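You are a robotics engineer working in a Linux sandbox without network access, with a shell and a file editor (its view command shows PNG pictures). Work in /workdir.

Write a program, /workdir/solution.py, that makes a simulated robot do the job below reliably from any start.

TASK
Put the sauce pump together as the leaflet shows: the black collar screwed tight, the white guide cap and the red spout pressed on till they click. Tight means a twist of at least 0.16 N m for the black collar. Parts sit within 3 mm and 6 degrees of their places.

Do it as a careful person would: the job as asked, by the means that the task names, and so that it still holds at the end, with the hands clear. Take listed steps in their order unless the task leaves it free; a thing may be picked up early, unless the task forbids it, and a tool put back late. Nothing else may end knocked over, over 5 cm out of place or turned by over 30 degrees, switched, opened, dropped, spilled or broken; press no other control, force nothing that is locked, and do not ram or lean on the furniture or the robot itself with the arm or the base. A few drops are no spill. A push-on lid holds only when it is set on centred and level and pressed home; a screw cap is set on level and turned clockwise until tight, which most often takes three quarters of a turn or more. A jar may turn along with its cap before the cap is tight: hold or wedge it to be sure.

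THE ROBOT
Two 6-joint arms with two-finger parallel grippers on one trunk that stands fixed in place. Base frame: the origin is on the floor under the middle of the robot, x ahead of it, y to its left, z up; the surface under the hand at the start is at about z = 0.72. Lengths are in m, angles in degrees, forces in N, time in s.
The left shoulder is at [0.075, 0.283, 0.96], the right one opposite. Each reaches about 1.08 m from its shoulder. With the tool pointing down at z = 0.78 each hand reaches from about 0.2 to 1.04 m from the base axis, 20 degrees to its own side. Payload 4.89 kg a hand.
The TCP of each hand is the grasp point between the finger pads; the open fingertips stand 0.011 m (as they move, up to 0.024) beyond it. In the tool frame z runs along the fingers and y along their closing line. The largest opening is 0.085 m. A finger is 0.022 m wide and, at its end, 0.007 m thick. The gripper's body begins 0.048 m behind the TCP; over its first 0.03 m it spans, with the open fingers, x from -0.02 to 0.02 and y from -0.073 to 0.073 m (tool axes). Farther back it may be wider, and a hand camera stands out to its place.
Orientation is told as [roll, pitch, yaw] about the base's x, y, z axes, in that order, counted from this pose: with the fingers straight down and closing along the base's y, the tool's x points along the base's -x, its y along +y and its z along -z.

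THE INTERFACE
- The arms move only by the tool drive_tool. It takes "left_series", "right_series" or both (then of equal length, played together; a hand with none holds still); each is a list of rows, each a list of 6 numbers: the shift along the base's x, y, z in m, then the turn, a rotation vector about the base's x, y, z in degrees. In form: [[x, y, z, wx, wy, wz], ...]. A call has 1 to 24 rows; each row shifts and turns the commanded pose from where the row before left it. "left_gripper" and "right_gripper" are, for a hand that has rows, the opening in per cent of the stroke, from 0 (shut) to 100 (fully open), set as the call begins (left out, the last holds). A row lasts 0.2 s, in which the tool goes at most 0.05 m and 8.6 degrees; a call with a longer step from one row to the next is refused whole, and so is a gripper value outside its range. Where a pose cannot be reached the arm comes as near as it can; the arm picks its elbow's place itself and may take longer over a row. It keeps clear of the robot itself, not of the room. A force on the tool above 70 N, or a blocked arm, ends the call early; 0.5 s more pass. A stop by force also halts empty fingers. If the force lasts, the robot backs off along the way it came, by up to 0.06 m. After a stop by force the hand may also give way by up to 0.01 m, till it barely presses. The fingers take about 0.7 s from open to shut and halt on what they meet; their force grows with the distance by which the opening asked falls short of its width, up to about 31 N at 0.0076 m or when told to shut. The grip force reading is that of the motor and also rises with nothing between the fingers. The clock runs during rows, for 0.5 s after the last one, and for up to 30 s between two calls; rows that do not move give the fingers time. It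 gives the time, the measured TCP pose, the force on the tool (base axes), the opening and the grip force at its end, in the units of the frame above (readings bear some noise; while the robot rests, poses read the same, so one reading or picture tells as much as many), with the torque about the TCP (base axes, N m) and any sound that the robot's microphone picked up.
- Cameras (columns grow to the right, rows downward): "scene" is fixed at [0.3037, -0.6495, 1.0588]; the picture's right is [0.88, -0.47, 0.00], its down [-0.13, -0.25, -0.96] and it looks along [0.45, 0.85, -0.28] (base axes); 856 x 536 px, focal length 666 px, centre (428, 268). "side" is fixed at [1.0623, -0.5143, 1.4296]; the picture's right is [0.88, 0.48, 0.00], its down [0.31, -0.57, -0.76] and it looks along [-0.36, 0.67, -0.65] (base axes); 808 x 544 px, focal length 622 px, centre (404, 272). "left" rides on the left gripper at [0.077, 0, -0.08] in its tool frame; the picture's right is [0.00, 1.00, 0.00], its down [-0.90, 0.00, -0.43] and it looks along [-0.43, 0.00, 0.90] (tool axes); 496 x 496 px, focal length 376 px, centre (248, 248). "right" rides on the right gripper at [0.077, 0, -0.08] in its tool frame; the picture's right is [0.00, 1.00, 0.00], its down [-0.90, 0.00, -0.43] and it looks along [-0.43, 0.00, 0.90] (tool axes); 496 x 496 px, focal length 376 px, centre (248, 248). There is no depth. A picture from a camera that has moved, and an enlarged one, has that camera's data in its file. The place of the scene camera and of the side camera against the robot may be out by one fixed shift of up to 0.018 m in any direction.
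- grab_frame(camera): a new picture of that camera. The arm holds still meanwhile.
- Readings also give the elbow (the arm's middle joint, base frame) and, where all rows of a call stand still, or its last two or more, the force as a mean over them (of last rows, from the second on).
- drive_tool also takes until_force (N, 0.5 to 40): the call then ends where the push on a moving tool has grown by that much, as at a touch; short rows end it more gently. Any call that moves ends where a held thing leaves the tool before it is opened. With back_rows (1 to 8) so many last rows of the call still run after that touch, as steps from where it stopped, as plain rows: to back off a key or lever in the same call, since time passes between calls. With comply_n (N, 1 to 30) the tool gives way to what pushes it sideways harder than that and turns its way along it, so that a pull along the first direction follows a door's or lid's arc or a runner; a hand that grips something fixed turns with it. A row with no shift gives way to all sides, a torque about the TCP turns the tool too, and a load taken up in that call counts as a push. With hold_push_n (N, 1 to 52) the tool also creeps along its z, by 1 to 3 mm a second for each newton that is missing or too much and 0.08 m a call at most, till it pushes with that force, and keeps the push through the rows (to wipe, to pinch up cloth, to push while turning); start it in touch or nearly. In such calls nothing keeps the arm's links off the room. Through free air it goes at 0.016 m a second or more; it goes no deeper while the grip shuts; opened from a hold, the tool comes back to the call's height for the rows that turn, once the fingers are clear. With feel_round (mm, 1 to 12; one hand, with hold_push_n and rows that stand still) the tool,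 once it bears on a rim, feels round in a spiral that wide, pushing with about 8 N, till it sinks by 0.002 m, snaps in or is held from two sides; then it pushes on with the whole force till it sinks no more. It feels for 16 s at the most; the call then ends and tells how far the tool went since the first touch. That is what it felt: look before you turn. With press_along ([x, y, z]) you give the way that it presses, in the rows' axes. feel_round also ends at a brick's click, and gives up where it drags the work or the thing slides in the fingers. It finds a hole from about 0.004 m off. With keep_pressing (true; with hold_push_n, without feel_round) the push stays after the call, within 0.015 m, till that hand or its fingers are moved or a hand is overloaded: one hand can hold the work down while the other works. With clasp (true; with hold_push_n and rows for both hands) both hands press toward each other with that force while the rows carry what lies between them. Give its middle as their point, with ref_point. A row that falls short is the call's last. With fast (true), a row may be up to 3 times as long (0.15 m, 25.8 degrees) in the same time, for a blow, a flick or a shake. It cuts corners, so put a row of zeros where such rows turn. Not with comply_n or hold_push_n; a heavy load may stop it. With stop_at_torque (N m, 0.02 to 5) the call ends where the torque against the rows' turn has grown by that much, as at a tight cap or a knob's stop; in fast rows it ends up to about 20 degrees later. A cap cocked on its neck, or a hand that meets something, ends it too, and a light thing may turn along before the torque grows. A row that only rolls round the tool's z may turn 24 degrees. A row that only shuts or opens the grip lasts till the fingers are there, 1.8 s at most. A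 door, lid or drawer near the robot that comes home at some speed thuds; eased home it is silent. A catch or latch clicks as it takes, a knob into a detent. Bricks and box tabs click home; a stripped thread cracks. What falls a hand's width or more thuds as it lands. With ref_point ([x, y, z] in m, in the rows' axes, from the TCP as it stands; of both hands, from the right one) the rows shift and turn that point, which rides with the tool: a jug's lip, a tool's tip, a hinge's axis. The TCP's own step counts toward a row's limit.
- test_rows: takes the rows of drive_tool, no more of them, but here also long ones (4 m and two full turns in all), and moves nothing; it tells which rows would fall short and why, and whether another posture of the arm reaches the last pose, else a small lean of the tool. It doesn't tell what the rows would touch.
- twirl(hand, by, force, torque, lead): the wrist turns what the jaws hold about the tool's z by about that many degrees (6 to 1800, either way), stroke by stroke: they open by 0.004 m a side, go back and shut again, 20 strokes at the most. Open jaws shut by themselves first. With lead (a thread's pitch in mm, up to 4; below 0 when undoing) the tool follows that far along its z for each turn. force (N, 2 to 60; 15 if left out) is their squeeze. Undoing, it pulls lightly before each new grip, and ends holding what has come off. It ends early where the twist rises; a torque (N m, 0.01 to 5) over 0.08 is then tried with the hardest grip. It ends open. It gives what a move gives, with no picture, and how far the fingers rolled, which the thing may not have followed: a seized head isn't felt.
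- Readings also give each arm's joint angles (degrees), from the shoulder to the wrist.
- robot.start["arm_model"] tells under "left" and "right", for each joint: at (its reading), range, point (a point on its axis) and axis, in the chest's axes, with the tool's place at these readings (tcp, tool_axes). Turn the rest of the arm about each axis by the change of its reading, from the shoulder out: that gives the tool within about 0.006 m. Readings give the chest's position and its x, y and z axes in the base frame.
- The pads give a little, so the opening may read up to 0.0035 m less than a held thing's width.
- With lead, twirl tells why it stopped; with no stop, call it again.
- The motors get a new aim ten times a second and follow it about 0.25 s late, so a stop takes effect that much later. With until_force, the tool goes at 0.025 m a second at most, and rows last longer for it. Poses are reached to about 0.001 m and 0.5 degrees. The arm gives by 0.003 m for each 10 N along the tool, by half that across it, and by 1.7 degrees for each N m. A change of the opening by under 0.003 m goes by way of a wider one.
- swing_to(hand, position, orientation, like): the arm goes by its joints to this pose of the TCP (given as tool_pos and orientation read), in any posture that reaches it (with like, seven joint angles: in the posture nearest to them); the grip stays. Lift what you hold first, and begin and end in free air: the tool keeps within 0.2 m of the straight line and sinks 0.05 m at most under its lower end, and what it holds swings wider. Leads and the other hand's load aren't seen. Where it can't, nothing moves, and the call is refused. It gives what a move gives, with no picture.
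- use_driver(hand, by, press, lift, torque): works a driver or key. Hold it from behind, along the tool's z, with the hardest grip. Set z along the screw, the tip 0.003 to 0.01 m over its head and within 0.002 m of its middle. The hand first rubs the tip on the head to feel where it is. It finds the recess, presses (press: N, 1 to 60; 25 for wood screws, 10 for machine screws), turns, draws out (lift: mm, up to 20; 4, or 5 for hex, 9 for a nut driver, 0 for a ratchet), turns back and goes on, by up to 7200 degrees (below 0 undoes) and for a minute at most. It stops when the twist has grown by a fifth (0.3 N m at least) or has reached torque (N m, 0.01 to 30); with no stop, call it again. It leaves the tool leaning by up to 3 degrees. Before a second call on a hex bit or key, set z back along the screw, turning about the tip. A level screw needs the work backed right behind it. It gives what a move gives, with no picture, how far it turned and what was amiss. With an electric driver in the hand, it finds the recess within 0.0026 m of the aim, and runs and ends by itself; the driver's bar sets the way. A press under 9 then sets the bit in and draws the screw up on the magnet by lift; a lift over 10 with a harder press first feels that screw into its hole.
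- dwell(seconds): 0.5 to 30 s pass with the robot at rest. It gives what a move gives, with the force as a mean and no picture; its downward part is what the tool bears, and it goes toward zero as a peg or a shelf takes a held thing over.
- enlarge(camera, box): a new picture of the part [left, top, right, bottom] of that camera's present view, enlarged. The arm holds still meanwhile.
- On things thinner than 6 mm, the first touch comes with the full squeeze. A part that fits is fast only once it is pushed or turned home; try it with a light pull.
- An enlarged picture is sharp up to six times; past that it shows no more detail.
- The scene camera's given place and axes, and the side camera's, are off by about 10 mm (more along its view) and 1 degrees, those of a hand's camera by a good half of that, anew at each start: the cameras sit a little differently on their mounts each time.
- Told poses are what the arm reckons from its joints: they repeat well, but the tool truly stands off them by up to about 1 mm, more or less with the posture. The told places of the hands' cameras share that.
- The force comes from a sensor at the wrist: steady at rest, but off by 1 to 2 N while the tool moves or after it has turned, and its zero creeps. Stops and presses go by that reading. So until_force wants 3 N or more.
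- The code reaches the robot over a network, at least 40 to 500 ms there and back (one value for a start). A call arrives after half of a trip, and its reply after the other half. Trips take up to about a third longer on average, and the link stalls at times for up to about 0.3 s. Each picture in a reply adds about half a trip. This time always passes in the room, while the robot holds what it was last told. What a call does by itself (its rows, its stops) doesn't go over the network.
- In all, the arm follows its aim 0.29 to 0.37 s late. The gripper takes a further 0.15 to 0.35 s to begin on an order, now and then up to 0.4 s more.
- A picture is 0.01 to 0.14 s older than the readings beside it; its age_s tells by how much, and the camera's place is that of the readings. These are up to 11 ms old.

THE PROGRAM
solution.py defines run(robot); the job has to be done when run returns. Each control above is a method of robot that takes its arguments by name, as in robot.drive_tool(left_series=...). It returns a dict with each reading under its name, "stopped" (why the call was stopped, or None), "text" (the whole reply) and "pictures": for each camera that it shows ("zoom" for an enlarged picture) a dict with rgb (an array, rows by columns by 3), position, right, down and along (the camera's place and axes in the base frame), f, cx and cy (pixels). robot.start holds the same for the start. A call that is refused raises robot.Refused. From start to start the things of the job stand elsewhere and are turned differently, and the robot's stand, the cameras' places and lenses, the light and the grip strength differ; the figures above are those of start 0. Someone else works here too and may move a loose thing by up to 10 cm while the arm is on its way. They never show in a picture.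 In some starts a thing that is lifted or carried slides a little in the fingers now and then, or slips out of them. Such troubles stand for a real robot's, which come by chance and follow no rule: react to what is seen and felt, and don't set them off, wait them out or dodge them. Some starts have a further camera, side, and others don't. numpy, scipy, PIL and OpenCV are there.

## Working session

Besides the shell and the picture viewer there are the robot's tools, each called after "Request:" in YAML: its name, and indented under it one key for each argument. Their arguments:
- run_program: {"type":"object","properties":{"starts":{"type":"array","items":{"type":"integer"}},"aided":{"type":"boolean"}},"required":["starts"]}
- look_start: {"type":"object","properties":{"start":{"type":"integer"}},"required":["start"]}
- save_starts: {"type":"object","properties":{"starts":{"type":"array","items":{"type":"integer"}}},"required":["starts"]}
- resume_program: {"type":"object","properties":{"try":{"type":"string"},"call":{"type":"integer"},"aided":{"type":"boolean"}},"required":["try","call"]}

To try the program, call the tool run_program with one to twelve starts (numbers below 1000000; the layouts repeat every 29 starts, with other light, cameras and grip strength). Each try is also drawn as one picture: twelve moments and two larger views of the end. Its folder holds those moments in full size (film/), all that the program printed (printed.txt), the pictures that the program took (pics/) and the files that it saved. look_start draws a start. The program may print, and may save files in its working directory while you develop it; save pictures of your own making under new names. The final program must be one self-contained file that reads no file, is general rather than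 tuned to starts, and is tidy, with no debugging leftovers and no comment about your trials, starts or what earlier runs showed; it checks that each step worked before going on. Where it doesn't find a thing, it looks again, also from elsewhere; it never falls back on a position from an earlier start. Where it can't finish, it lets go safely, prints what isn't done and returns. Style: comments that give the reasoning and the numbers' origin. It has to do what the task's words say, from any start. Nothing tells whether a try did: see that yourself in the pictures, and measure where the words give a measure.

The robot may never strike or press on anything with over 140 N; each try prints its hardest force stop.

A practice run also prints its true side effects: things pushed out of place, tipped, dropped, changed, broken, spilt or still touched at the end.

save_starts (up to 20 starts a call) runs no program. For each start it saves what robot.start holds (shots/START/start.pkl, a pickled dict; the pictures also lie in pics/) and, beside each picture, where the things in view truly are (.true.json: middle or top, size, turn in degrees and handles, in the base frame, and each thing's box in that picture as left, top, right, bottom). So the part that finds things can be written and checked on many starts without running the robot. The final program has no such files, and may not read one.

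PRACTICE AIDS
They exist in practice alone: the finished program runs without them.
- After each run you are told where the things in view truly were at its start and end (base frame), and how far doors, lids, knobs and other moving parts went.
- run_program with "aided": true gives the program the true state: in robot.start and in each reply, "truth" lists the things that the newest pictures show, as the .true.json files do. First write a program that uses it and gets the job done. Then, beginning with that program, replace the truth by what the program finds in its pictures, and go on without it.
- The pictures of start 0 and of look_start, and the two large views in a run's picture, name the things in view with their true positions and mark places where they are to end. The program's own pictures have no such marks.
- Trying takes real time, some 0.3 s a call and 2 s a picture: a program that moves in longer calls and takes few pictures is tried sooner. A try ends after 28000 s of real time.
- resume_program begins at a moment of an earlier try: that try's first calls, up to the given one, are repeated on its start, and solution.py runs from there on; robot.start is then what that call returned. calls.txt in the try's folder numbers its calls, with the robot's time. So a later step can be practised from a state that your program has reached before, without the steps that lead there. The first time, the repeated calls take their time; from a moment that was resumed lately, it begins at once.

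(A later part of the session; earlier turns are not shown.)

```bash
cd /workdir && wc -l src/*.py && ls tmp | head -100 && ls runs | tail -5
```

```text
   187 src/a_base.py
   118 src/b_solids.py
   259 src/c_views.py
   141 src/d_parts.py
   214 src/e_arm.py
   193 src/f_plan.py
   241 src/g_scene.py
   844 src/h_job.py
  2197 total
a.png
a.txt
a1.py
a2.py
a3.py
b.txt
b0.py
b1.py
b2.py
b3.py
b4.py
b5.py
b6.py
ba.py
bdata.py
bore.py
bore2.py
build.py
c1.py
c2.py
c3.py
collect.py
cov.py
dev.py
devdrop.py
devdrop_tail.py
devkit.py
devrun.py
drum.txt
e1.py
e2.py
e3.py
e4.py
errs.py
exp1.py
exp2.py
exp3.py
exp4.py
exp_hand.py
exp_self.py
fp.py
hand.py
lv.py
m.jpg
m.png
m1.png
m2.png
mc.py
mc_a.txt
mc_b.txt
mont.py
o.png
o0.txt
o1.txt
picof.py
r1.py
sdata.py
seat.py
self.pkl
sets.py
src_pretidy
src_run020
src_run022
src_run024
src_run032
src_run034
src_run035
sub.py
t1.py
t10.py
t11.py
t12.py
t14.py
t15.py
t16.py
t17.py
t18.py
t2.py
t3.py
t30.py
t31.py
t32.py
t33.py
t34.py
t35.py
t4.py
t40.py
t41.py
t42.py
t43.py
t44.py
t45.py
t46.py
t47.py
t48.py
t49.py
t5.py
t50.py
t51.py
t52.py
035_start89
035_start90
035_start91
035_start92
035_start99
```

```bash
cd /workdir && cat src/a_base.py src/b_solids.py
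```

```text
"""Puts the sauce pump together in the leaflet's order.

The two hand cameras look over the table; colours suggest where each thing is, and a model of its
edges, fitted to the pictures, tells its pose. Each part is then measured from close by, gripped,
measured again in the fingers together with the pump, lowered into its place until the wrist feels
it or it clicks, and looked at once more. Where a check fails, as when a part has slipped or
has been moved, the hands withdraw, the table is looked over anew and the step begins again.

Lengths are in m, angles in degrees, forces in N. A pose is a 4 by 4 matrix in the base frame.
"""
import contextlib
import itertools
from typing import NamedTuple

import cv2
import numpy as np
from scipy import ndimage
from scipy.spatial.transform import Rotation

UP = np.array([0.0, 0.0, 1.0])
TOOL_DOWN = np.diag([-1.0, 1.0, -1.0])      # the tool's axes at orientation [0, 0, 0]


# ---------------------------------------------------------------- geometry

def unit(v):
    v = np.asarray(v, float)
    return v / np.maximum(np.linalg.norm(v, axis=-1, keepdims=True), 1e-12)


def turn(axis, degrees):
    return Rotation.from_rotvec(unit(axis) * np.radians(degrees)).as_matrix()


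def heading(degrees):
    return np.array([np.cos(np.radians(degrees)), np.sin(np.radians(degrees)), 0.0])


def bearing(v):
    return float(np.degrees(np.arctan2(v[1], v[0])))


def angle_between(a, b):
    return float(np.degrees(np.arccos(np.clip(unit(a) @ unit(b), -1, 1))))


def wrap(degrees, period=360.0):
    return (degrees + period / 2) % period - period / 2


def align(a, b):
    """The least rotation that takes direction a to direction b."""
    axis = np.cross(a, b)
    if np.linalg.norm(axis) < 1e-9:
        axis = np.cross(a, [1.0, 0.01, 0.0])
    return turn(axis, angle_between(a, b))


def frame(rotation=np.eye(3), origin=(0, 0, 0)):
    pose = np.eye(4)
    pose[:3, :3], pose[:3, 3] = rotation, origin
    return pose


def inverse(pose):
    return frame(pose[:3, :3].T, -pose[:3, :3].T @ pose[:3, 3])


def apply(pose, points):
    return np.asarray(points, float) @ pose[:3, :3].T + pose[:3, 3]


def shifted(pose, shift):
    return frame(pose[:3, :3], pose[:3, 3] + shift)


def nudged(pose, step):
    """The pose shifted by step[:3] and turned by step[3:] (radians), both in its own axes."""
    return pose @ frame(Rotation.from_rotvec(step[3:]).as_matrix(), step[:3])


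def difference(a, b):
    """The row (shift, rotation vector in degrees) that leads from pose a to pose b."""
    spin = Rotation.from_matrix(b[:3, :3] @ a[:3, :3].T).as_rotvec(degrees=True)
    return np.r_[b[:3, 3] - a[:3, 3], spin]


def apart(a, b):
    """How far the origins of two poses lie from each other."""
    return np.linalg.norm(a[:3, 3] - b[:3, 3])


def stepped(pose, row):
    return frame(Rotation.from_rotvec(row[3:], degrees=True).as_matrix() @ pose[:3, :3], pose[:3, 3] + row[:3])


def turned_about(point, axis, degrees):
    rotation = turn(axis, degrees)
    return frame(rotation, point - rotation @ point)


# ---------------------------------------------------------------- the arms

class Kinematics:
    """Forward and inverse kinematics of one arm, from robot.start["arm_model"]."""

    JOINTS = [0, 1, 3, 4, 5, 6]             # the third of the seven readings is a dummy

    def __init__(self, start, hand):
        model = start["arm_model"][hand]
        chest = frame(np.array(start["chest axes"]).T, start["chest position"])
        self.home = np.array(model["at"])[self.JOINTS]
        self.range = np.array(model["range"])[self.JOINTS]
        self.points = apply(chest, model["point"])[self.JOINTS]
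        self.axes = unit(np.array(model["axis"]) @ chest[:3, :3].T)[self.JOINTS]
        self.tool = chest @ frame(Rotation.from_matrix(np.array(model["tool_axes"]).T).as_matrix(),
                                  model["tcp"])
        p, a = self.points, self.axes
        self.base = p[0]
        wrist = p[5] + a[5] * ((p[4] - p[5]) @ a[5])        # where the last two axes cross
        self.hand_length = np.linalg.norm(wrist - self.tool[:3, 3])
        self.wrist_length = (wrist - p[4]) @ a[4]
        self.offset = (wrist - self.base) @ a[1]
        self.links = [self._in_plane(p[2] - p[1], a[1]), self._in_plane(p[3] - p[2], a[1])]

    @staticmethod
    def _in_plane(v, normal):
        return v - normal * (v @ normal)

    @staticmethod
    def _angle(a, b, axis):
        """Signed angles in degrees from a to b about axis (all broadcast)."""
        along = np.sum(a * axis, -1) * np.sum(b * axis, -1)
        return np.degrees(np.arctan2(np.sum(np.cross(a, b) * axis, -1), np.sum(a * b, -1) - along))

    def link_poses(self, q):
        """How each link has moved from the start, for joint sets q (n by 6): n by 6 by 4 by 4."""
        q = np.atleast_2d(q)
        moved, out = np.tile(np.eye(4), (len(q), 1, 1)), []
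        for j in range(6):
            step = np.tile(np.eye(4), (len(q), 1, 1))
            step[:, :3, :3] = Rotation.from_rotvec(
                np.radians(q[:, j] - self.home[j])[:, None] * self.axes[j]).as_matrix()
            step[:, :3, 3] = self.points[j] - step[:, :3, :3] @ self.points[j]
            moved = moved @ step
            out.append(moved)
        return np.stack(out, 1)

    def forward(self, q):
        return self.link_poses(q)[:, 5] @ self.tool

    def solve(self, poses):
        """Joints (n by 6, NaN where out of reach) for tool poses, in the start's kind of posture."""
        poses = np.asarray(poses).reshape(-1, 4, 4)
        a, z = self.axes, poses[:, :3, 2]
        wrist = poses[:, :3, 3] - self.hand_length * z
        reach = wrist - self.base
        with np.errstate(invalid="ignore"):
            azimuth = (np.arctan2(reach[:, 1], reach[:, 0])
                       - np.arcsin(self.offset / np.hypot(reach[:, 0], reach[:, 1])))
            out = np.stack([np.cos(azimuth), np.sin(azimuth), 0 * azimuth], 1)
            side = np.cross(UP, out)
            axis5 = unit(np.cross(z, side)) * np.sign(np.cross(self.tool[:3, 2], a[1]) @ a[4])
            span = wrist - self.wrist_length * axis5 - self.base
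            r, h = np.sum(span * out, 1), span[:, 2]
            upper, fore = (np.linalg.norm(link) for link in self.links)
            bend = np.arccos((r * r + h * h - upper ** 2 - fore ** 2) / (2 * upper * fore))
            lean = np.arctan2(r, h) - np.arctan2(fore * np.sin(bend), upper + fore * np.cos(bend))
        change = np.zeros((len(poses), 6))
        change[:, 0] = self._angle(a[1], side, a[0])
        change[:, 1] = np.degrees(lean) - self._angle(UP, self.links[0], a[1])
        change[:, 2] = np.degrees(bend) - self._angle(self.links[0], self.links[1], a[1])
        pitch = self._angle(UP, axis5, side) - self._angle(UP, a[4], a[1])
        change[:, 3] = (pitch - change[:, 1] - change[:, 2]) * np.sign(a[3] @ a[1])
        change[:, 4] = self._angle(side, z, axis5) - self._angle(a[1], self.tool[:3, 2], a[4])
        change[:, 5] = ((self._angle(axis5, poses[:, :3, 0], z) - self._angle(a[4], self.tool[:3, 0], self.tool[:3, 2]))
                        * np.sign(a[5] @ self.tool[:3, 2]))
        middle = self.range.mean(1)
        return middle + wrap(self.home + change - middle)

    def margin(self, q):
        """Degrees left to the nearest joint limit or singular posture; negative if there are none."""
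        q = np.atleast_2d(q)
        room = np.minimum(q - self.range[:, 0], self.range[:, 1] - q).min(1)
        # The arm is singular with its elbow or its wrist straight, and meets itself if they fold too far.
        room = np.minimum(room, np.minimum(q[:, 2:5] - (8, 10, 15), (158, 273, 143) - q[:, 2:5]).min(1))
        return np.nan_to_num(room, nan=-1.0)


# ---------------------------------------------------------------- shapes

class Tube:
    """A tube or cylinder about the z axis of its own frame."""

    def __init__(self, radius, z0, z1, bore=0.0, at=np.eye(4)):
        self.radius, self.z0, self.z1, self.bore, self.at = radius, z0, z1, bore, at
        self.middle = apply(at, [0, 0, (z0 + z1) / 2])
        self.extent = np.hypot(radius, (z1 - z0) / 2)

    def distance(self, points):
        p = apply(inverse(self.at), points)
        r = np.hypot(p[..., 0], p[..., 1])
        across = np.maximum(r - self.radius, self.bore - r) if self.bore else r - self.radius
        along = np.maximum(self.z0 - p[..., 2], p[..., 2] - self.z1)
        return np.hypot(np.maximum(across, 0), np.maximum(along, 0)) + np.minimum(np.maximum(across, along), 0)

    def hides(self, points, eye, grow):
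        p = apply(inverse(self.at), points)
        ray = apply(inverse(self.at), eye) - p + 1e-12
        t = np.sort([(self.z0 - grow - p[:, 2]) / ray[:, 2], (self.z1 + grow - p[:, 2]) / ray[:, 2]], 0)
        t0, t1 = np.maximum(t[0], 0), np.minimum(t[1], 1)
        nearest = np.clip(-np.sum(p[:, :2] * ray[:, :2], 1) / np.sum(ray[:, :2] ** 2, 1), t0, t1)
        r0, r1, least = (np.linalg.norm(p[:, :2] + s[:, None] * ray[:, :2], axis=1) for s in (t0, t1, nearest))
        return (t0 < t1) & (least < self.radius + grow) & (np.maximum(r0, r1) > (self.bore - grow) * (self.bore > 0))

    def corners(self):
        return apply(self.at, np.vstack([circle(self.radius, z, 24)[0] for z in (self.z0, self.z1)]))


class Box:
    """A box between two corners in its own frame."""

    def __init__(self, low, high, at=np.eye(4)):
        self.half = np.abs(np.subtract(high, low)) / 2
        self.at = at @ frame(origin=np.add(low, high) / 2)
        self.middle, self.extent = self.at[:3, 3], np.linalg.norm(self.half)

    def distance(self, points):
        d = np.abs(apply(inverse(self.at), points)) - self.half
        return np.linalg.norm(np.maximum(d, 0), axis=-1) + np.minimum(d.max(-1), 0)

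    def hides(self, points, eye, grow):
        p = apply(inverse(self.at), points)
        ray = apply(inverse(self.at), eye) - p + 1e-12
        t = np.sort([(-self.half - grow - p) / ray, (self.half + grow - p) / ray], 0)
        return np.maximum(t[0].max(1), 0) < np.minimum(t[1].min(1), 1)

    def corners(self):
        return apply(self.at, (np.indices((2, 2, 2)).reshape(3, 8).T * 2 - 1) * self.half)


def circle(radius, z, count, centre=(0, 0)):
    """Points and tangents of a level circle."""
    a = (np.arange(count) + 0.5) * 2 * np.pi / count
    return (np.c_[centre[0] + radius * np.cos(a), centre[1] + radius * np.sin(a), np.full(count, z)],
            np.c_[-np.sin(a), np.cos(a), np.zeros(count)])


def segment(a, b, count):
    a, b = np.asarray(a, float), np.asarray(b, float)
    return a + np.outer((np.arange(count) + 0.5) / count, b - a), np.tile(unit(b - a), (count, 1))


def rectangle(x0, x1, y0, y1, z):
    corners = [(x0, y0, z), (x1, y0, z), (x1, y1, z), (x0, y1, z)]
    return list(zip(corners, corners[1:] + corners[:1]))


class Shape:
    """A rigid thing: solids that take up room, and the edges that a camera sees of it.

    circles are (radius, z) or (radius, z, centre); lines are (a, b); rods are (a, b, radius) and
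    show as two outlines."""

    def __init__(self, solids, circles=(), lines=(), rods=()):
        self.solids, self.circles, self.lines, self.rods = solids, circles, lines, rods
        corners = np.vstack([s.corners() for s in solids])
        self.corners = corners
        self.middle = (corners.min(0) + corners.max(0)) / 2
        self.extent = np.linalg.norm(corners - self.middle, axis=1).max()

    def distance(self, points):
        return np.min([s.distance(points) for s in self.solids], 0)

    def hides(self, points, eye, grow=0.0):
        return np.any([s.hides(points, eye, grow) for s in self.solids], 0)

    def edges(self, eye, pitch):
        """Points and tangents, about pitch apart, of the edges that can be seen from eye."""
        def count(length):
            return int(np.ceil(length / pitch))

        found = [circle(c[0], c[1], max(12, count(2 * np.pi * c[0])), *c[2:]) for c in self.circles]
        found += [segment(a, b, count(np.linalg.norm(np.subtract(a, b)))) for a, b in self.lines]
        for a, b, radius in self.rods:
            axis = unit(np.subtract(b, a))
            out = eye - a - axis * ((eye - a) @ axis)
            sine = radius / np.linalg.norm(out)
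            for side in (-1, 1) if sine < 0.9 else ():
                shift = radius * (sine * unit(out) + side * np.sqrt(1 - sine ** 2) * np.cross(axis, unit(out)))
                found.append(segment(a + shift, b + shift, count(np.linalg.norm(np.subtract(a, b)))))
        points, tangents = (np.vstack(part) for part in zip(*found))
        seen = ~self.hides(points, eye, -0.0003)
        return points[seen], tangents[seen]


class Ball(Shape):
    def __init__(self, radius):
        super().__init__([Tube(0.94 * radius, 0.06 * radius, 1.94 * radius)])
        self.radius = radius

    def edges(self, eye, pitch):
        points, tangents = circle(self.radius, 0, max(16, int(2 * np.pi * self.radius / pitch)))
        facing = align(UP, eye - self.middle).T
        return points @ facing + self.middle, tangents @ facing
```

```bash
cd /workdir && cat src/c_views.py src/d_parts.py
```

```text
# ---------------------------------------------------------------- pictures

# The hand cameras as the robot's description gives them. The columns of MOUNT are right, down and along.
MOUNT = frame(np.array([[0, 1, 0], [-0.9026, 0, -0.4305], [-0.4305, 0, 0.9026]]).T, [0.077, 0, -0.08])
PICTURE, FOCAL = 496, 376.0
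FAINT = 0.04        # an edge on which the brightness changes by this share a pixel counts half: wood grain is fainter


def look_up(image, uv):
    """The image's values at pixel places uv (any shape by 2); zero outside of it."""
    flat = (uv.reshape(-1, 2) - 0.5).astype(np.float32)
    padded = np.resize(flat, (-(-len(flat) // 1024) or 1, 1024, 2))
    values = cv2.remap(image, padded, None, cv2.INTER_LINEAR)
    return values.reshape(-1, *image.shape[2:])[:len(flat)].reshape(uv.shape[:-1] + image.shape[2:])


class Camera:
    """A hand camera with its tool at some pose, and what on the hand stands in its way."""

    def __init__(self, tool, mount, blockers, f=FOCAL, centre=(PICTURE / 2, PICTURE / 2), size=(PICTURE, PICTURE)):
        self.tool, self.pose = tool, tool @ mount
        self.eye = self.pose[:3, 3]
        self.f, self.centre, self.size = f, np.array(centre), np.array(size)
        self.blockers = [(shape, tool @ at) for shape, at in blockers]

    def project(self, points):
        p = apply(inverse(self.pose), points)
        return self.centre + self.f * p[..., :2] / np.maximum(p[..., 2:], 1e-3)

    def scale(self, point):
        """Pixels to the metre at this point."""
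        return self.f / max((point - self.eye) @ self.pose[:3, 2], 0.02)

    def sees(self, points, others=(), border=3):
        """Which points lie in the picture and behind none of the others, (shape, pose) each."""
        uv = self.project(points)
        seen = np.all((uv > border) & (uv < self.size - border), -1)
        ways = unit(points - self.eye)
        for grow, things in ((0.002, self.blockers), (-0.0003, others)):
            for shape, pose in things:
                middle = apply(pose, shape.middle) - self.eye
                near = seen & (middle @ middle - (ways @ middle) ** 2 < (shape.extent + 0.002) ** 2)
                if near.any():
                    back = inverse(pose)
                    seen[near] = ~shape.hides(apply(back, points[near]), apply(back, self.eye), grow)
        return seen

    def outline(self, shape, pose, pixels, others=()):
        """A shape's visible edge points, some pixels apart: in its frame, and their picture normals."""
        pitch = pixels / self.scale(apply(pose, shape.middle))
        points, tangents = shape.edges(apply(inverse(pose), self.eye), pitch)
        way = self.project(apply(pose, points + 1e-4 * tangents)) - self.project(apply(pose, points))
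        seen = self.sees(apply(pose, points), others)
        return points[seen], unit(way[seen])[:, ::-1] * [1, -1]


def told_pose(picture):
    axes = Rotation.from_matrix(np.array([picture[k] for k in ("right", "down", "along")]).T).as_matrix()
    return frame(axes, picture["position"])


class View(Camera):
    """One picture of a hand camera, which is told to sit at one place on the tool and truly sits at another."""

    def __init__(self, picture, mount, blockers=(), told_mount=MOUNT):
        self.rgb = picture["rgb"]
        super().__init__(told_pose(picture) @ inverse(told_mount), mount, blockers,
                         picture["f"], (picture["cx"], picture["cy"]), self.rgb.shape[1::-1])
        # The added 25 keeps the noise of dark pixels from looking like contrast.
        self.smooth = cv2.GaussianBlur(self.rgb.astype(np.float32) + 25, (0, 0), 0.9)
        self._grain = {}

    def grain(self, blur):
        """How clearly, and which way, an edge runs at each pixel: cosine and sine of twice its angle."""
        blur = round(blur * 2) / 2
        if blur not in self._grain:
            dx, dy = (cv2.Sobel(np.log(self.smooth), -1, *d, scale=1 / 8) for d in ((1, 0), (0, 1)))
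            xx, yy, xy = (dx * dx).sum(2), (dy * dy).sum(2), (dx * dy).sum(2)
            field = np.dstack([xx - yy, 2 * xy]) / (xx + yy + FAINT ** 2)[..., None]
            self._grain[blur] = cv2.GaussianBlur(field, (0, 0), blur) if blur else field
        return self._grain[blur]

    def edge_match(self, uv, normals, blur=0.0):
        """From -1 to 1: how well the picture's edges at uv agree with these normals."""
        double = np.c_[normals[:, 0] ** 2 - normals[:, 1] ** 2, 2 * normals[:, 0] * normals[:, 1]]
        return np.sum(look_up(self.grain(blur), uv) * double, -1)

    def find_edges(self, uv, normals, reach):
        """For each point, the offset along its normal to the likeliest edge nearby, and its clearness."""
        steps = np.arange(-int(reach) - 3, int(reach) + 4)
        along = uv[:, None, None] + steps[None, :, None, None] * normals[:, None, None]
        along = along + np.array([-1.5, 0, 1.5])[:, None] * (normals[:, ::-1] * [1, -1])[:, None, None]
        colours = look_up(self.smooth, np.clip(along, 0.5, self.size - 0.5)).mean(2)
        slope = np.linalg.norm(colours[:, 2:] - colours[:, :-2], axis=2)
        before, here, after = slope[:, :-2], slope[:, 1:-1], slope[:, 2:]
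        # Contrast is taken in log brightness, which makes edges alike in light and in shade.
        contrast = np.linalg.norm(np.log(colours[:, 3:-1] / colours[:, 1:-3]), axis=2) / 2
        clear = contrast ** 2 / (contrast ** 2 + FAINT ** 2) * ((here >= before) & (here > after))
        offset = steps[2:-2] + 0.5 * (before - after) / np.minimum(before - 2 * here + after, -1e-9)
        best = np.argmax(clear * contrast ** 0.3 * np.exp(-np.clip(offset / reach, -9, 9) ** 2), 1)
        rows = np.arange(len(uv))
        return np.clip(offset[rows, best], -reach - 2, reach + 2), clear[rows, best]


def fit_pose(shape, pose, views, freedom, reach, others=(), expected=None):
    """Moves a shape until its edges lie on those of the pictures.

    freedom holds the standard deviations of the three shifts (m) and three turns (degrees) about
    the expected pose, in the shape's axes; reach is how far (m) edges are first sought.
    Returns the pose and the share of the shape's visible edges that the pictures bear out."""
    expected = pose if expected is None else expected
    stiffness = 1 / np.maximum(np.r_[freedom[:3], np.radians(freedom[3:])], 1e-7)
    share = 0.0
    for shrink in (1, 1, 0.7, 0.5, 0.35, 0.25, 0.15, 0.1):
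        slopes, offsets, weights, widths = [], [], [], []
        for view in views:
            points, normals = view.outline(shape, pose, 4, others)
            if len(points) < 4:
                continue
            uv = view.project(apply(pose, points))
            pixels = max(reach * shrink * view.scale(apply(pose, shape.middle)), 1.8)
            offset, clear = view.find_edges(uv, normals, pixels)
            moved = [view.project(apply(nudged(pose, step), points)) for step in np.eye(6) * 1e-5]
            slopes.append(np.sum((np.array(moved) - uv) * normals, 2).T / 1e-5)
            offsets.append(offset)
            weights.append(clear)
            widths.append(np.full(len(uv), pixels / 2.5))
        if not slopes:
            return pose, 0.0
        slope, offset, clear, width = (np.concatenate(x) for x in (slopes, offsets, weights, widths))
        gap = inverse(pose) @ expected
        pull = np.r_[gap[:3, 3], Rotation.from_matrix(gap[:3, :3]).as_rotvec()]
        step = np.zeros(6)
        for _ in range(4):
            # Neighbouring edge points err alike, so each counts as a measurement of only 3 pixels.
            weight = clear / (1 + ((offset - slope @ step) / width) ** 2) ** 2 / np.maximum(width, 3) ** 2
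            step = np.linalg.solve(slope.T @ (slope * weight[:, None]) + np.diag(stiffness ** 2),
                                   slope.T @ (offset * weight) + stiffness ** 2 * pull)
        pose = nudged(pose, step)
        share = float(np.mean(clear * (np.abs(offset - slope @ step) < np.maximum(width * 1.5, 1.2))))
    return pose, share


def lattice(step, x, y, z=0.0):
    """Shifts on a grid of this step, out to x, y and z either way."""
    ticks = [np.arange(-int(half / step + 1e-6), int(half / step + 1e-6) + 1) * step for half in (x, y, z)]
    return np.stack(np.meshgrid(*ticks, indexing="ij"), -1).reshape(-1, 3)


def match_shifts(shape, pose, shifts, views, step, others=()):
    """How well the shape's edges match the pictures at each shift of a grid with this step."""
    total, count = np.zeros(len(shifts)), 1e-9
    for view in views:
        scale = view.scale(apply(pose, shape.middle))
        points, normals = view.outline(shape, pose, max(4, scale * shape.extent / 12), others)
        if len(points):
            blur = 0.35 * step * scale
            uv = view.project(apply(pose, points)[None] + shifts[:, None])
            total += view.edge_match(uv, normals, blur).sum(1) * np.hypot(1, blur / 2)
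            count += len(points)
    return total / count


def best_apart(scores, places, spacing, count):
    """Indices of the best scores whose places lie apart from each other."""
    scores, chosen = np.array(scores, float), []
    while len(chosen) < count and np.isfinite(scores).any():
        chosen.append(int(np.argmax(scores)))
        scores[np.linalg.norm(places - places[chosen[-1]], axis=1) < spacing] = -np.inf
    return chosen


def match_mirror(ball, pose, shifts, view, others):
    """How well a picture correlates with a mirror ball at each shift. The ball's rim mirrors what it
    rests on and hardly shows; its top mirrors the grey ceiling and the lamps."""
    centre = apply(pose, ball.middle)
    way, disc = unit(view.eye - centre), lattice(0.2, 1.5, 1.5)
    disc = disc[np.linalg.norm(disc, axis=1) < 1.5] @ align(UP, way).T
    disc = disc[view.sees(centre + ball.radius * (disc + way), others)]
    if len(disc) < 80:      # under half of it is in view
        return np.full(len(shifts), np.nan)
    bulge = np.sqrt(np.maximum(1 - np.sum(disc ** 2, 1), 0))
    rise = np.where(bulge > 0, 2 * bulge * (disc[:, 2] + bulge * way[2]) - way[2], -1)      # of the mirrored ray
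    uv = view.project(centre + ball.radius * disc + shifts[:, None])
    logs = np.log(look_up(view.smooth, np.clip(uv, 1, view.size - 1)))
    whiteness = logs.min(2)
    greyness = np.maximum(whiteness - logs.max(2), -0.3)        # a gaudy neighbour is to count no more than wood
    total = 0
    for weight, seen, expected in ((0.6, greyness, np.clip(2 * rise + 0.2, 0, 1)),
                                   (0.4, whiteness, np.maximum(rise, 0) ** 2)):
        seen = seen - seen.mean(1, keepdims=True)
        total += weight * (seen @ unit(expected - expected.mean())) / np.sqrt(np.sum(seen ** 2 + 0.05 ** 2, 1))
    return total


def fit_ball(ball, pose, views, span, others):
    """The pose of the ball as it rests within this span (m), and how well it matches."""
    for step in (span / 7, span / 28):
        shifts = lattice(step, 7 * step, 7 * step)
        shifts[:, 2] = level_under(pose[:3, 3] + shifts, others, 0.003) - pose[2, 3]
        matches = [match_mirror(ball, pose, shifts, view, others) for view in views]
        matches = [match for match in matches if np.isfinite(match[0])]
        if not matches:
            return pose, 0.0
        scores = np.mean(matches, 0)
        best = np.argmax(scores + 0.7 * match_shifts(ball, pose, shifts, views, step, others))
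        pose = shifted(pose, shifts[best])
    return pose, float(scores[best])


def level_under(points, things, grow=0.0):
    """The height of the table at these places, or of a board or the pot's foot plate if that is there."""
    points = np.c_[points[:, :2], np.full(len(points), TABLE + PLATE / 2)]
    plates = [shape.distance(apply(inverse(pose), points)) for shape, pose in things if shape in PLATES]
    return TABLE + PLATE * (np.min(plates + [np.ones(len(points))], 0) < grow)


def fit_widely(shape, pose, views, freedom, span, others, count=3):
    """fit_pose from this pose and the likeliest few others, out to this span (m) and as far as the turns are free."""
    if isinstance(shape, Ball) and pose[2, 3] < TABLE + 1.5 * PLATE:       # in the fingers, its rim shows well
        return [fit_ball(shape, pose, views, span, others)]
    step = span / 5
    shifts = lattice(step, span, span, min(freedom[2], span) * 2 / 3)
    angle = min(np.degrees(2.5 * step / shape.extent), 12)
    turns = [np.eye(4)] + [turned_about(shape.middle, axis, sign * angle)
                           for axis, free in zip(np.eye(3), freedom[3:]) if free > angle / 3 for sign in (-1, 1)]
    starts = pose @ np.array(turns)
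    scores = np.concatenate([match_shifts(shape, start, shifts, views, step, others) for start in starts])
    starts = np.repeat(starts, len(shifts), 0)
    starts[:, :3, 3] += np.tile(shifts, (len(turns), 1))
    places = (starts[:, :3, :] @ np.c_[shape.middle + np.eye(3) * shape.extent, np.ones(3)].T).reshape(-1, 9)
    return [fit_pose(shape, start, views, freedom, max(1.3 * step, 0.0012), others, pose)
            for start in [pose, *starts[best_apart(scores, places, 4 * step, count)]]]


def pad_edges():
    """The straight edges of the wide open finger pads, in the tool frame (measured on zoomed pictures)."""
    one = [((0.011, 0.0491, 0.005), (0.011, 0.0491, -0.025)), ((0.011, 0.0441, 0.005), (0.011, 0.0441, -0.025)),
           ((-0.011, 0.0426, 0.005), (-0.011, 0.0426, -0.025)), ((-0.005, 0.0426, 0.0113), (0.005, 0.0426, 0.0113)),
           ((0.0095, 0.0435, 0.00987), (0.0095, 0.048, 0.00987)), ((0.011, 0.0446, -0.02615), (0.011, 0.048, -0.02615))]
    return Shape([Box((0, 0, 0), (1e-3, 1e-3, 1e-3))], lines=one + [np.multiply(line, (1, -1, 1)) for line in one])


def measure_mount(views):
    """Where a hand camera truly sits on its tool, from views of its open fingers, and how sure that is."""
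    for view in views:
        view.pose, view.eye = MOUNT, MOUNT[:3, 3]
    pads, fits = pad_edges(), []
    shifts = lattice(0.002, 0.022, 0.022, 0.022)        # three times the 7 mm by which such a camera is said to be off
    for k in best_apart(match_shifts(pads, np.eye(4), shifts, views, 0.002), shifts, 0.003, 12):
        near = shifts[k] + lattice(0.0005, 0.002, 0.002, 0.002)
        start = frame(origin=near[np.argmax(match_shifts(pads, np.eye(4), near, views, 0.0005))])
        fits.append(fit_pose(pads, start, views, [0.01] * 3 + [1] * 3, 0.001))
        if fits[-1][1] > 0.9:
            break
    pose, share = max(fits, key=lambda fit: fit[1])
    return inverse(pose) @ MOUNT, share


# ---------------------------------------------------------------- the things
# All sizes were measured on enlarged pictures. A thing's origin is the middle of its foot, z is up
# as it is fitted, and x points from the pot's axis to the cup's seat and along the spout.

def washer(radius, height, hole, chamfer, depth):
    return Shape([Tube(radius, 0, height - depth, hole), Tube(radius, 0, height, chamfer)],
                 [(radius, height), (chamfer, height), (hole, height - depth), (radius, 0), (chamfer, 0)],
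                 rods=[(UP * 0, UP * height, radius)])


def board(half_x, half_y, pegs):
    """A green board with pegs, (x, y, radius, bore, height) each."""
    return Shape([Box((-half_x, -half_y, 0), (half_x, half_y, 0.008))]
                 + [Tube(radius, 0, height, bore, frame(origin=(x, y, 0))) for x, y, radius, bore, height in pegs],
                 [(r, height, (x, y)) for x, y, radius, bore, height in pegs for r in (radius, bore) if r],
                 rectangle(-half_x, half_x, -half_y, half_y, 0.008))


def leaflet():
    """A sheet that leans back on a stand; its origin is the middle of its front edge."""
    return Shape([Box((-0.2105, 0, -0.003), (0.2105, 0.305, 0), LEAFLET_SLOPE),
                  Box((-0.2105, 0.01, 0), (0.2105, 0.193, 0.002)), Box((-0.2105, 0.15, 0), (0.2105, 0.18, 0.24))],
                 lines=[apply(LEAFLET_SLOPE, line) for line in rectangle(-0.2105, 0.2105, 0.001, 0.305, 0)])


LEAFLET_SLOPE = frame(turn([1, 0, 0], 60))
TABLE = 0.72        # from the robot's description
PLATE = 0.008       # the thickness of the boards and of the pot's foot plate
SEAT = 0.1095       # how far the cup's seat lies from the pot's axis
SHAPES = {
    "leaflet": leaflet(),
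    "parts board": board(0.1095, 0.1497, [(0.0656, -0.1065, 0.009, 0.006, 0.0123), (0, 0.1054, 0.0172, 0.0132, 0.018),
                                          (-0.065, 0.1053, 0.0083, 0, 0.028)]),
    "lid board": board(0.0997, 0.1497, [(0.0447, 0.0808, 0.0207, 0.0168, 0.0327)]),
    "pot": Shape([Box((-0.06, s * 0.057, 0), (0.06, s * 0.06, 0.105)) for s in (-1, 1)]
                 + [Box((s * 0.057, -0.06, 0), (s * 0.06, 0.06, 0.105)) for s in (-1, 1)]
                 + [Box((-0.068, -0.072, 0), (0.148, 0.072, 0.008)), Box((-0.066, -0.07, 0), (0.146, 0.07, 0.0095)),
                    Tube(0.031, 0, 0.017, 0.0275, frame(origin=(SEAT, 0, 0)))],
                 [(0.031, 0.017, (SEAT, 0)), (0.0275, 0.017, (SEAT, 0))],
                 rectangle(-0.06, 0.06, -0.06, 0.06, 0.105) + rectangle(-0.057, 0.057, -0.057, 0.057, 0.105)
                 + rectangle(-0.068, 0.148, -0.072, 0.072, 0.008)
                 + [((x, y, 0.01), (x, y, 0.105)) for x in (-0.06, 0.06) for y in (-0.06, 0.06)]),
    "lid": Shape([Box((-0.062, -0.062, 0.0086), (0.062, 0.062, 0.0106)),
                  Box((-0.056, -0.056, 0), (0.056, 0.056, 0.009)),
                  Tube(0.021, 0.01, 0.0267, 0.0166), Tube(0.021, 0.01, 0.029, 0.0178)],
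                 [(0.021, 0.029), (0.0178, 0.029), (0.0166, 0.0267), (0.021, 0.0106)],
                 rectangle(-0.062, 0.062, -0.062, 0.062, 0.0106), [(UP * 0.0106, UP * 0.029, 0.021)]),
    "barrel": Shape([Tube(0.016, 0.0045, 0.125, 0.0129), Tube(0.016, 0.0045, 0.126, 0.0136), Tube(0.012, 0, 0.006),
                     Tube(0.0205, 0.102, 0.105, 0.015)],
                    [(0.016, 0.126), (0.0136, 0.126), (0.0129, 0.125), (0.0205, 0.105), (0.0205, 0.102),
                     (0.016, 0.0045), (0.016, 0.105)],
                    rods=[(UP * 0.0045, UP * 0.102, 0.016), (UP * 0.105, UP * 0.126, 0.016)]),
    "collar": Shape([Tube(0.0262, 0, 0.017, 0.0165), Tube(0.0262, 0, 0.018, 0.0175)],
                    [(0.0261, 0.018), (0.0175, 0.018), (0.0165, 0.017), (0.0264, 0.0005), (0.0175, 0)],
                    rods=[(UP * 0, UP * 0.018, 0.0264)]),
    "ball": Ball(0.008),
    "spring": Shape([Tube(0.0117, 0.0015, 0.0817, 0.0097), Tube(0.0108, 0, 0.002, 0.0106),
                     Tube(0.0108, 0.08, 0.0835, 0.0106)],
                    [(0.0117, 0.0014), (0.0117, 0.0819), (0.0096, 0.0815)],
                    rods=[(UP * 0.0014, UP * 0.0819, 0.0116)]),
    "piston": Shape([Tube(0.0125, 0.002, 0.014), Tube(0.005, 0, 0.0705), Tube(0.0033, 0, 0.082)],
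                    [(0.0125, 0.014), (0.0125, 0.002), (0.005, 0.014), (0.005, 0.0705), (0.0023, 0.083)],
                    rods=[(UP * 0.002, UP * 0.014, 0.0125), (UP * 0.014, UP * 0.0705, 0.005),
                          (UP * 0.0705, UP * 0.082, 0.0033)]),
    "cap": washer(0.0195, 0.013, 0.0054, 0.007, 0.0016),
    "ring": washer(0.012, 0.014, 0.0055, 0.0065, 0.001),
    "cup": Shape([Tube(0.0255, 0.0015, 0.03, 0.0224), Tube(0.024, 0, 0.003)],
                 [(0.02543, 0.03), (0.02234, 0.03), (0.0254, 0.0015), (0.0224, 0.003)],
                 rods=[(UP * 0.0015, UP * 0.03, 0.0255)]),
    "spout": Shape([Tube(0.019, 0, 0.0224), Tube(0.015, 0, 0.0266),
                    Box((0.02, -0.0035, 0.012), (0.112, 0.0035, 0.0185)),
                    Tube(0.004, 0, 0.015, at=frame(origin=(0.112, 0, 0)))],
                   [(0.019, 0.0224), (0.019, 0), (0.015, 0.0266)],
                   rods=[(UP * 0, UP * 0.0224, 0.0189),
                         (np.array([0.02, 0, 0.0155]), np.array([0.108, 0, 0.0147]), 0.0048)]),
}
# What shows of the ball and of the spring when one looks down the barrel, and what share of it has
# to: midway between what the bore gives with the part and without.
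SUNK = {"ball": (Shape([Tube(0.001, 0, 0.016)], [(0.008, 0.008)]), 0.5),
        "spring": (Shape([Tube(0.001, 0, 0.083)], [(radius, 0.082) for radius in (0.0119, 0.0108, 0.0098)]), 0.24)}
# The drum smoker with its handle and chimney, and 3 cm to spare, from the table's near right corner.
SMOKER = Shape([Tube(radius, 0, height, at=frame(origin=(-0.14, 1.35, 0)))
                for radius, height in ((0.33, 0.92), (0.27, 1.02))])
PLATES = [SHAPES[name] for name in ("parts board", "lid board", "pot")]


class Step(NamedTuple):
    """How a part is held and where it goes. Heights are those of its foot over the pot's."""
    width: float        # between the fingers
    grips: tuple        # heights on the part at which to grip it; only the first serves for fitting it
    period: int         # degrees after which it looks the same again, 0 if it is round
    lean: int           # how far the hand may lean against its axis while fitting it
    mate: str           # what it has to line up with
    entry: float        # where it first meets the pump
    home: float         # where it belongs
    drop: float = 0     # how far it has to fall there, because the fingers cannot follow it into the barrel
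    across: float = 0   # how far from the pot's axis it belongs


ROD_TIP = 0.2       # the piston's length over the top of the spring
# In the leaflet's order. The heights follow from the sizes of the parts as they stack up.
STEPS = {
    "lid": Step(0.042, (0.0226,), 90, 45, "pot", 0.105, 0.0964),
    "barrel": Step(0.032, (0.117, 0.07, 0.05), 0, 15, "lid", 0.1254, 0.0235),
    "collar": Step(0.053, (0.0095,), 0, 0, "barrel", 0.1495, 0.115),
    "ball": Step(0.016, (0.008,), 0, 30, "barrel", 0.1495, 0.03, drop=0.119),
    "spring": Step(0.0235, (0.065, 0.04), 0, 15, "barrel", 0.1495, 0.0315, drop=0.071),
    "piston": Step(0.010, (0.062, 0.035), 0, 15, "barrel", 0.1495, 0.1167),
    "cap": Step(0.039, (0.0075,), 0, 15, "barrel", ROD_TIP, 0.142),
    "ring": Step(0.024, (0.0075,), 0, 15, "cap", ROD_TIP, 0.155),
    "cup": Step(0.051, (0.021,), 0, 45, "pot", 0.017, 0.01, across=SEAT),
    "spout": Step(0.038, (0.012, 0.003), 360, 15, "cap", ROD_TIP, 0.1875),
}
# How else a part can come to rest, as follows from its shape: by how many degrees it is tipped, and
# toward which of its sides.
TIPPED = {"barrel": [(87.4, 0)], "collar": [(90, 0), (180, 0)], "spring": [(90, 0)], "piston": [(90, 0), (97.6, 0)],
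          "cap": [(90, 0), (180, 0)], "ring": [(90, 0)], "cup": [(90, 0), (180, 0)],
          "spout": [(90, 82), (90, -82), (176, 0)]}
TWO_SIDED = ("collar", "cap", "cup", "spout")       # these can land upside down
REVERSIBLE = ("spring", "ring")                     # these are the same either way up
CLICKING = ("cap", "spout")
THREAD_START, THREAD_PITCH = 0.1236, 3      # the collar's height when it is set on, and mm to the turn
THREAD_TURN = 1030                          # degrees from there until it is tight
TIGHT = 0.25                                # N m: half as much again as the 0.16 asked for


def resting(name, axes):
    """The pose of a part with these axes that rests on the level z = 0, with the middle of its axis over the origin."""
    middle = axes @ (SHAPES[name].middle * UP)
    return frame(axes, (-middle[0], -middle[1], -(SHAPES[name].corners @ axes[2]).min()))


def reversed_pose(name, pose):
    return pose @ turned_about(SHAPES[name].middle, [1, 0, 0], 180)


def rests(name):
    """The poses in which a part can rest, upright first."""
    return [resting(name, turn([0, 1, 0], tilt) @ turn(UP, -side)) for tilt, side in [(0, 0)] + TIPPED.get(name, [])]
```

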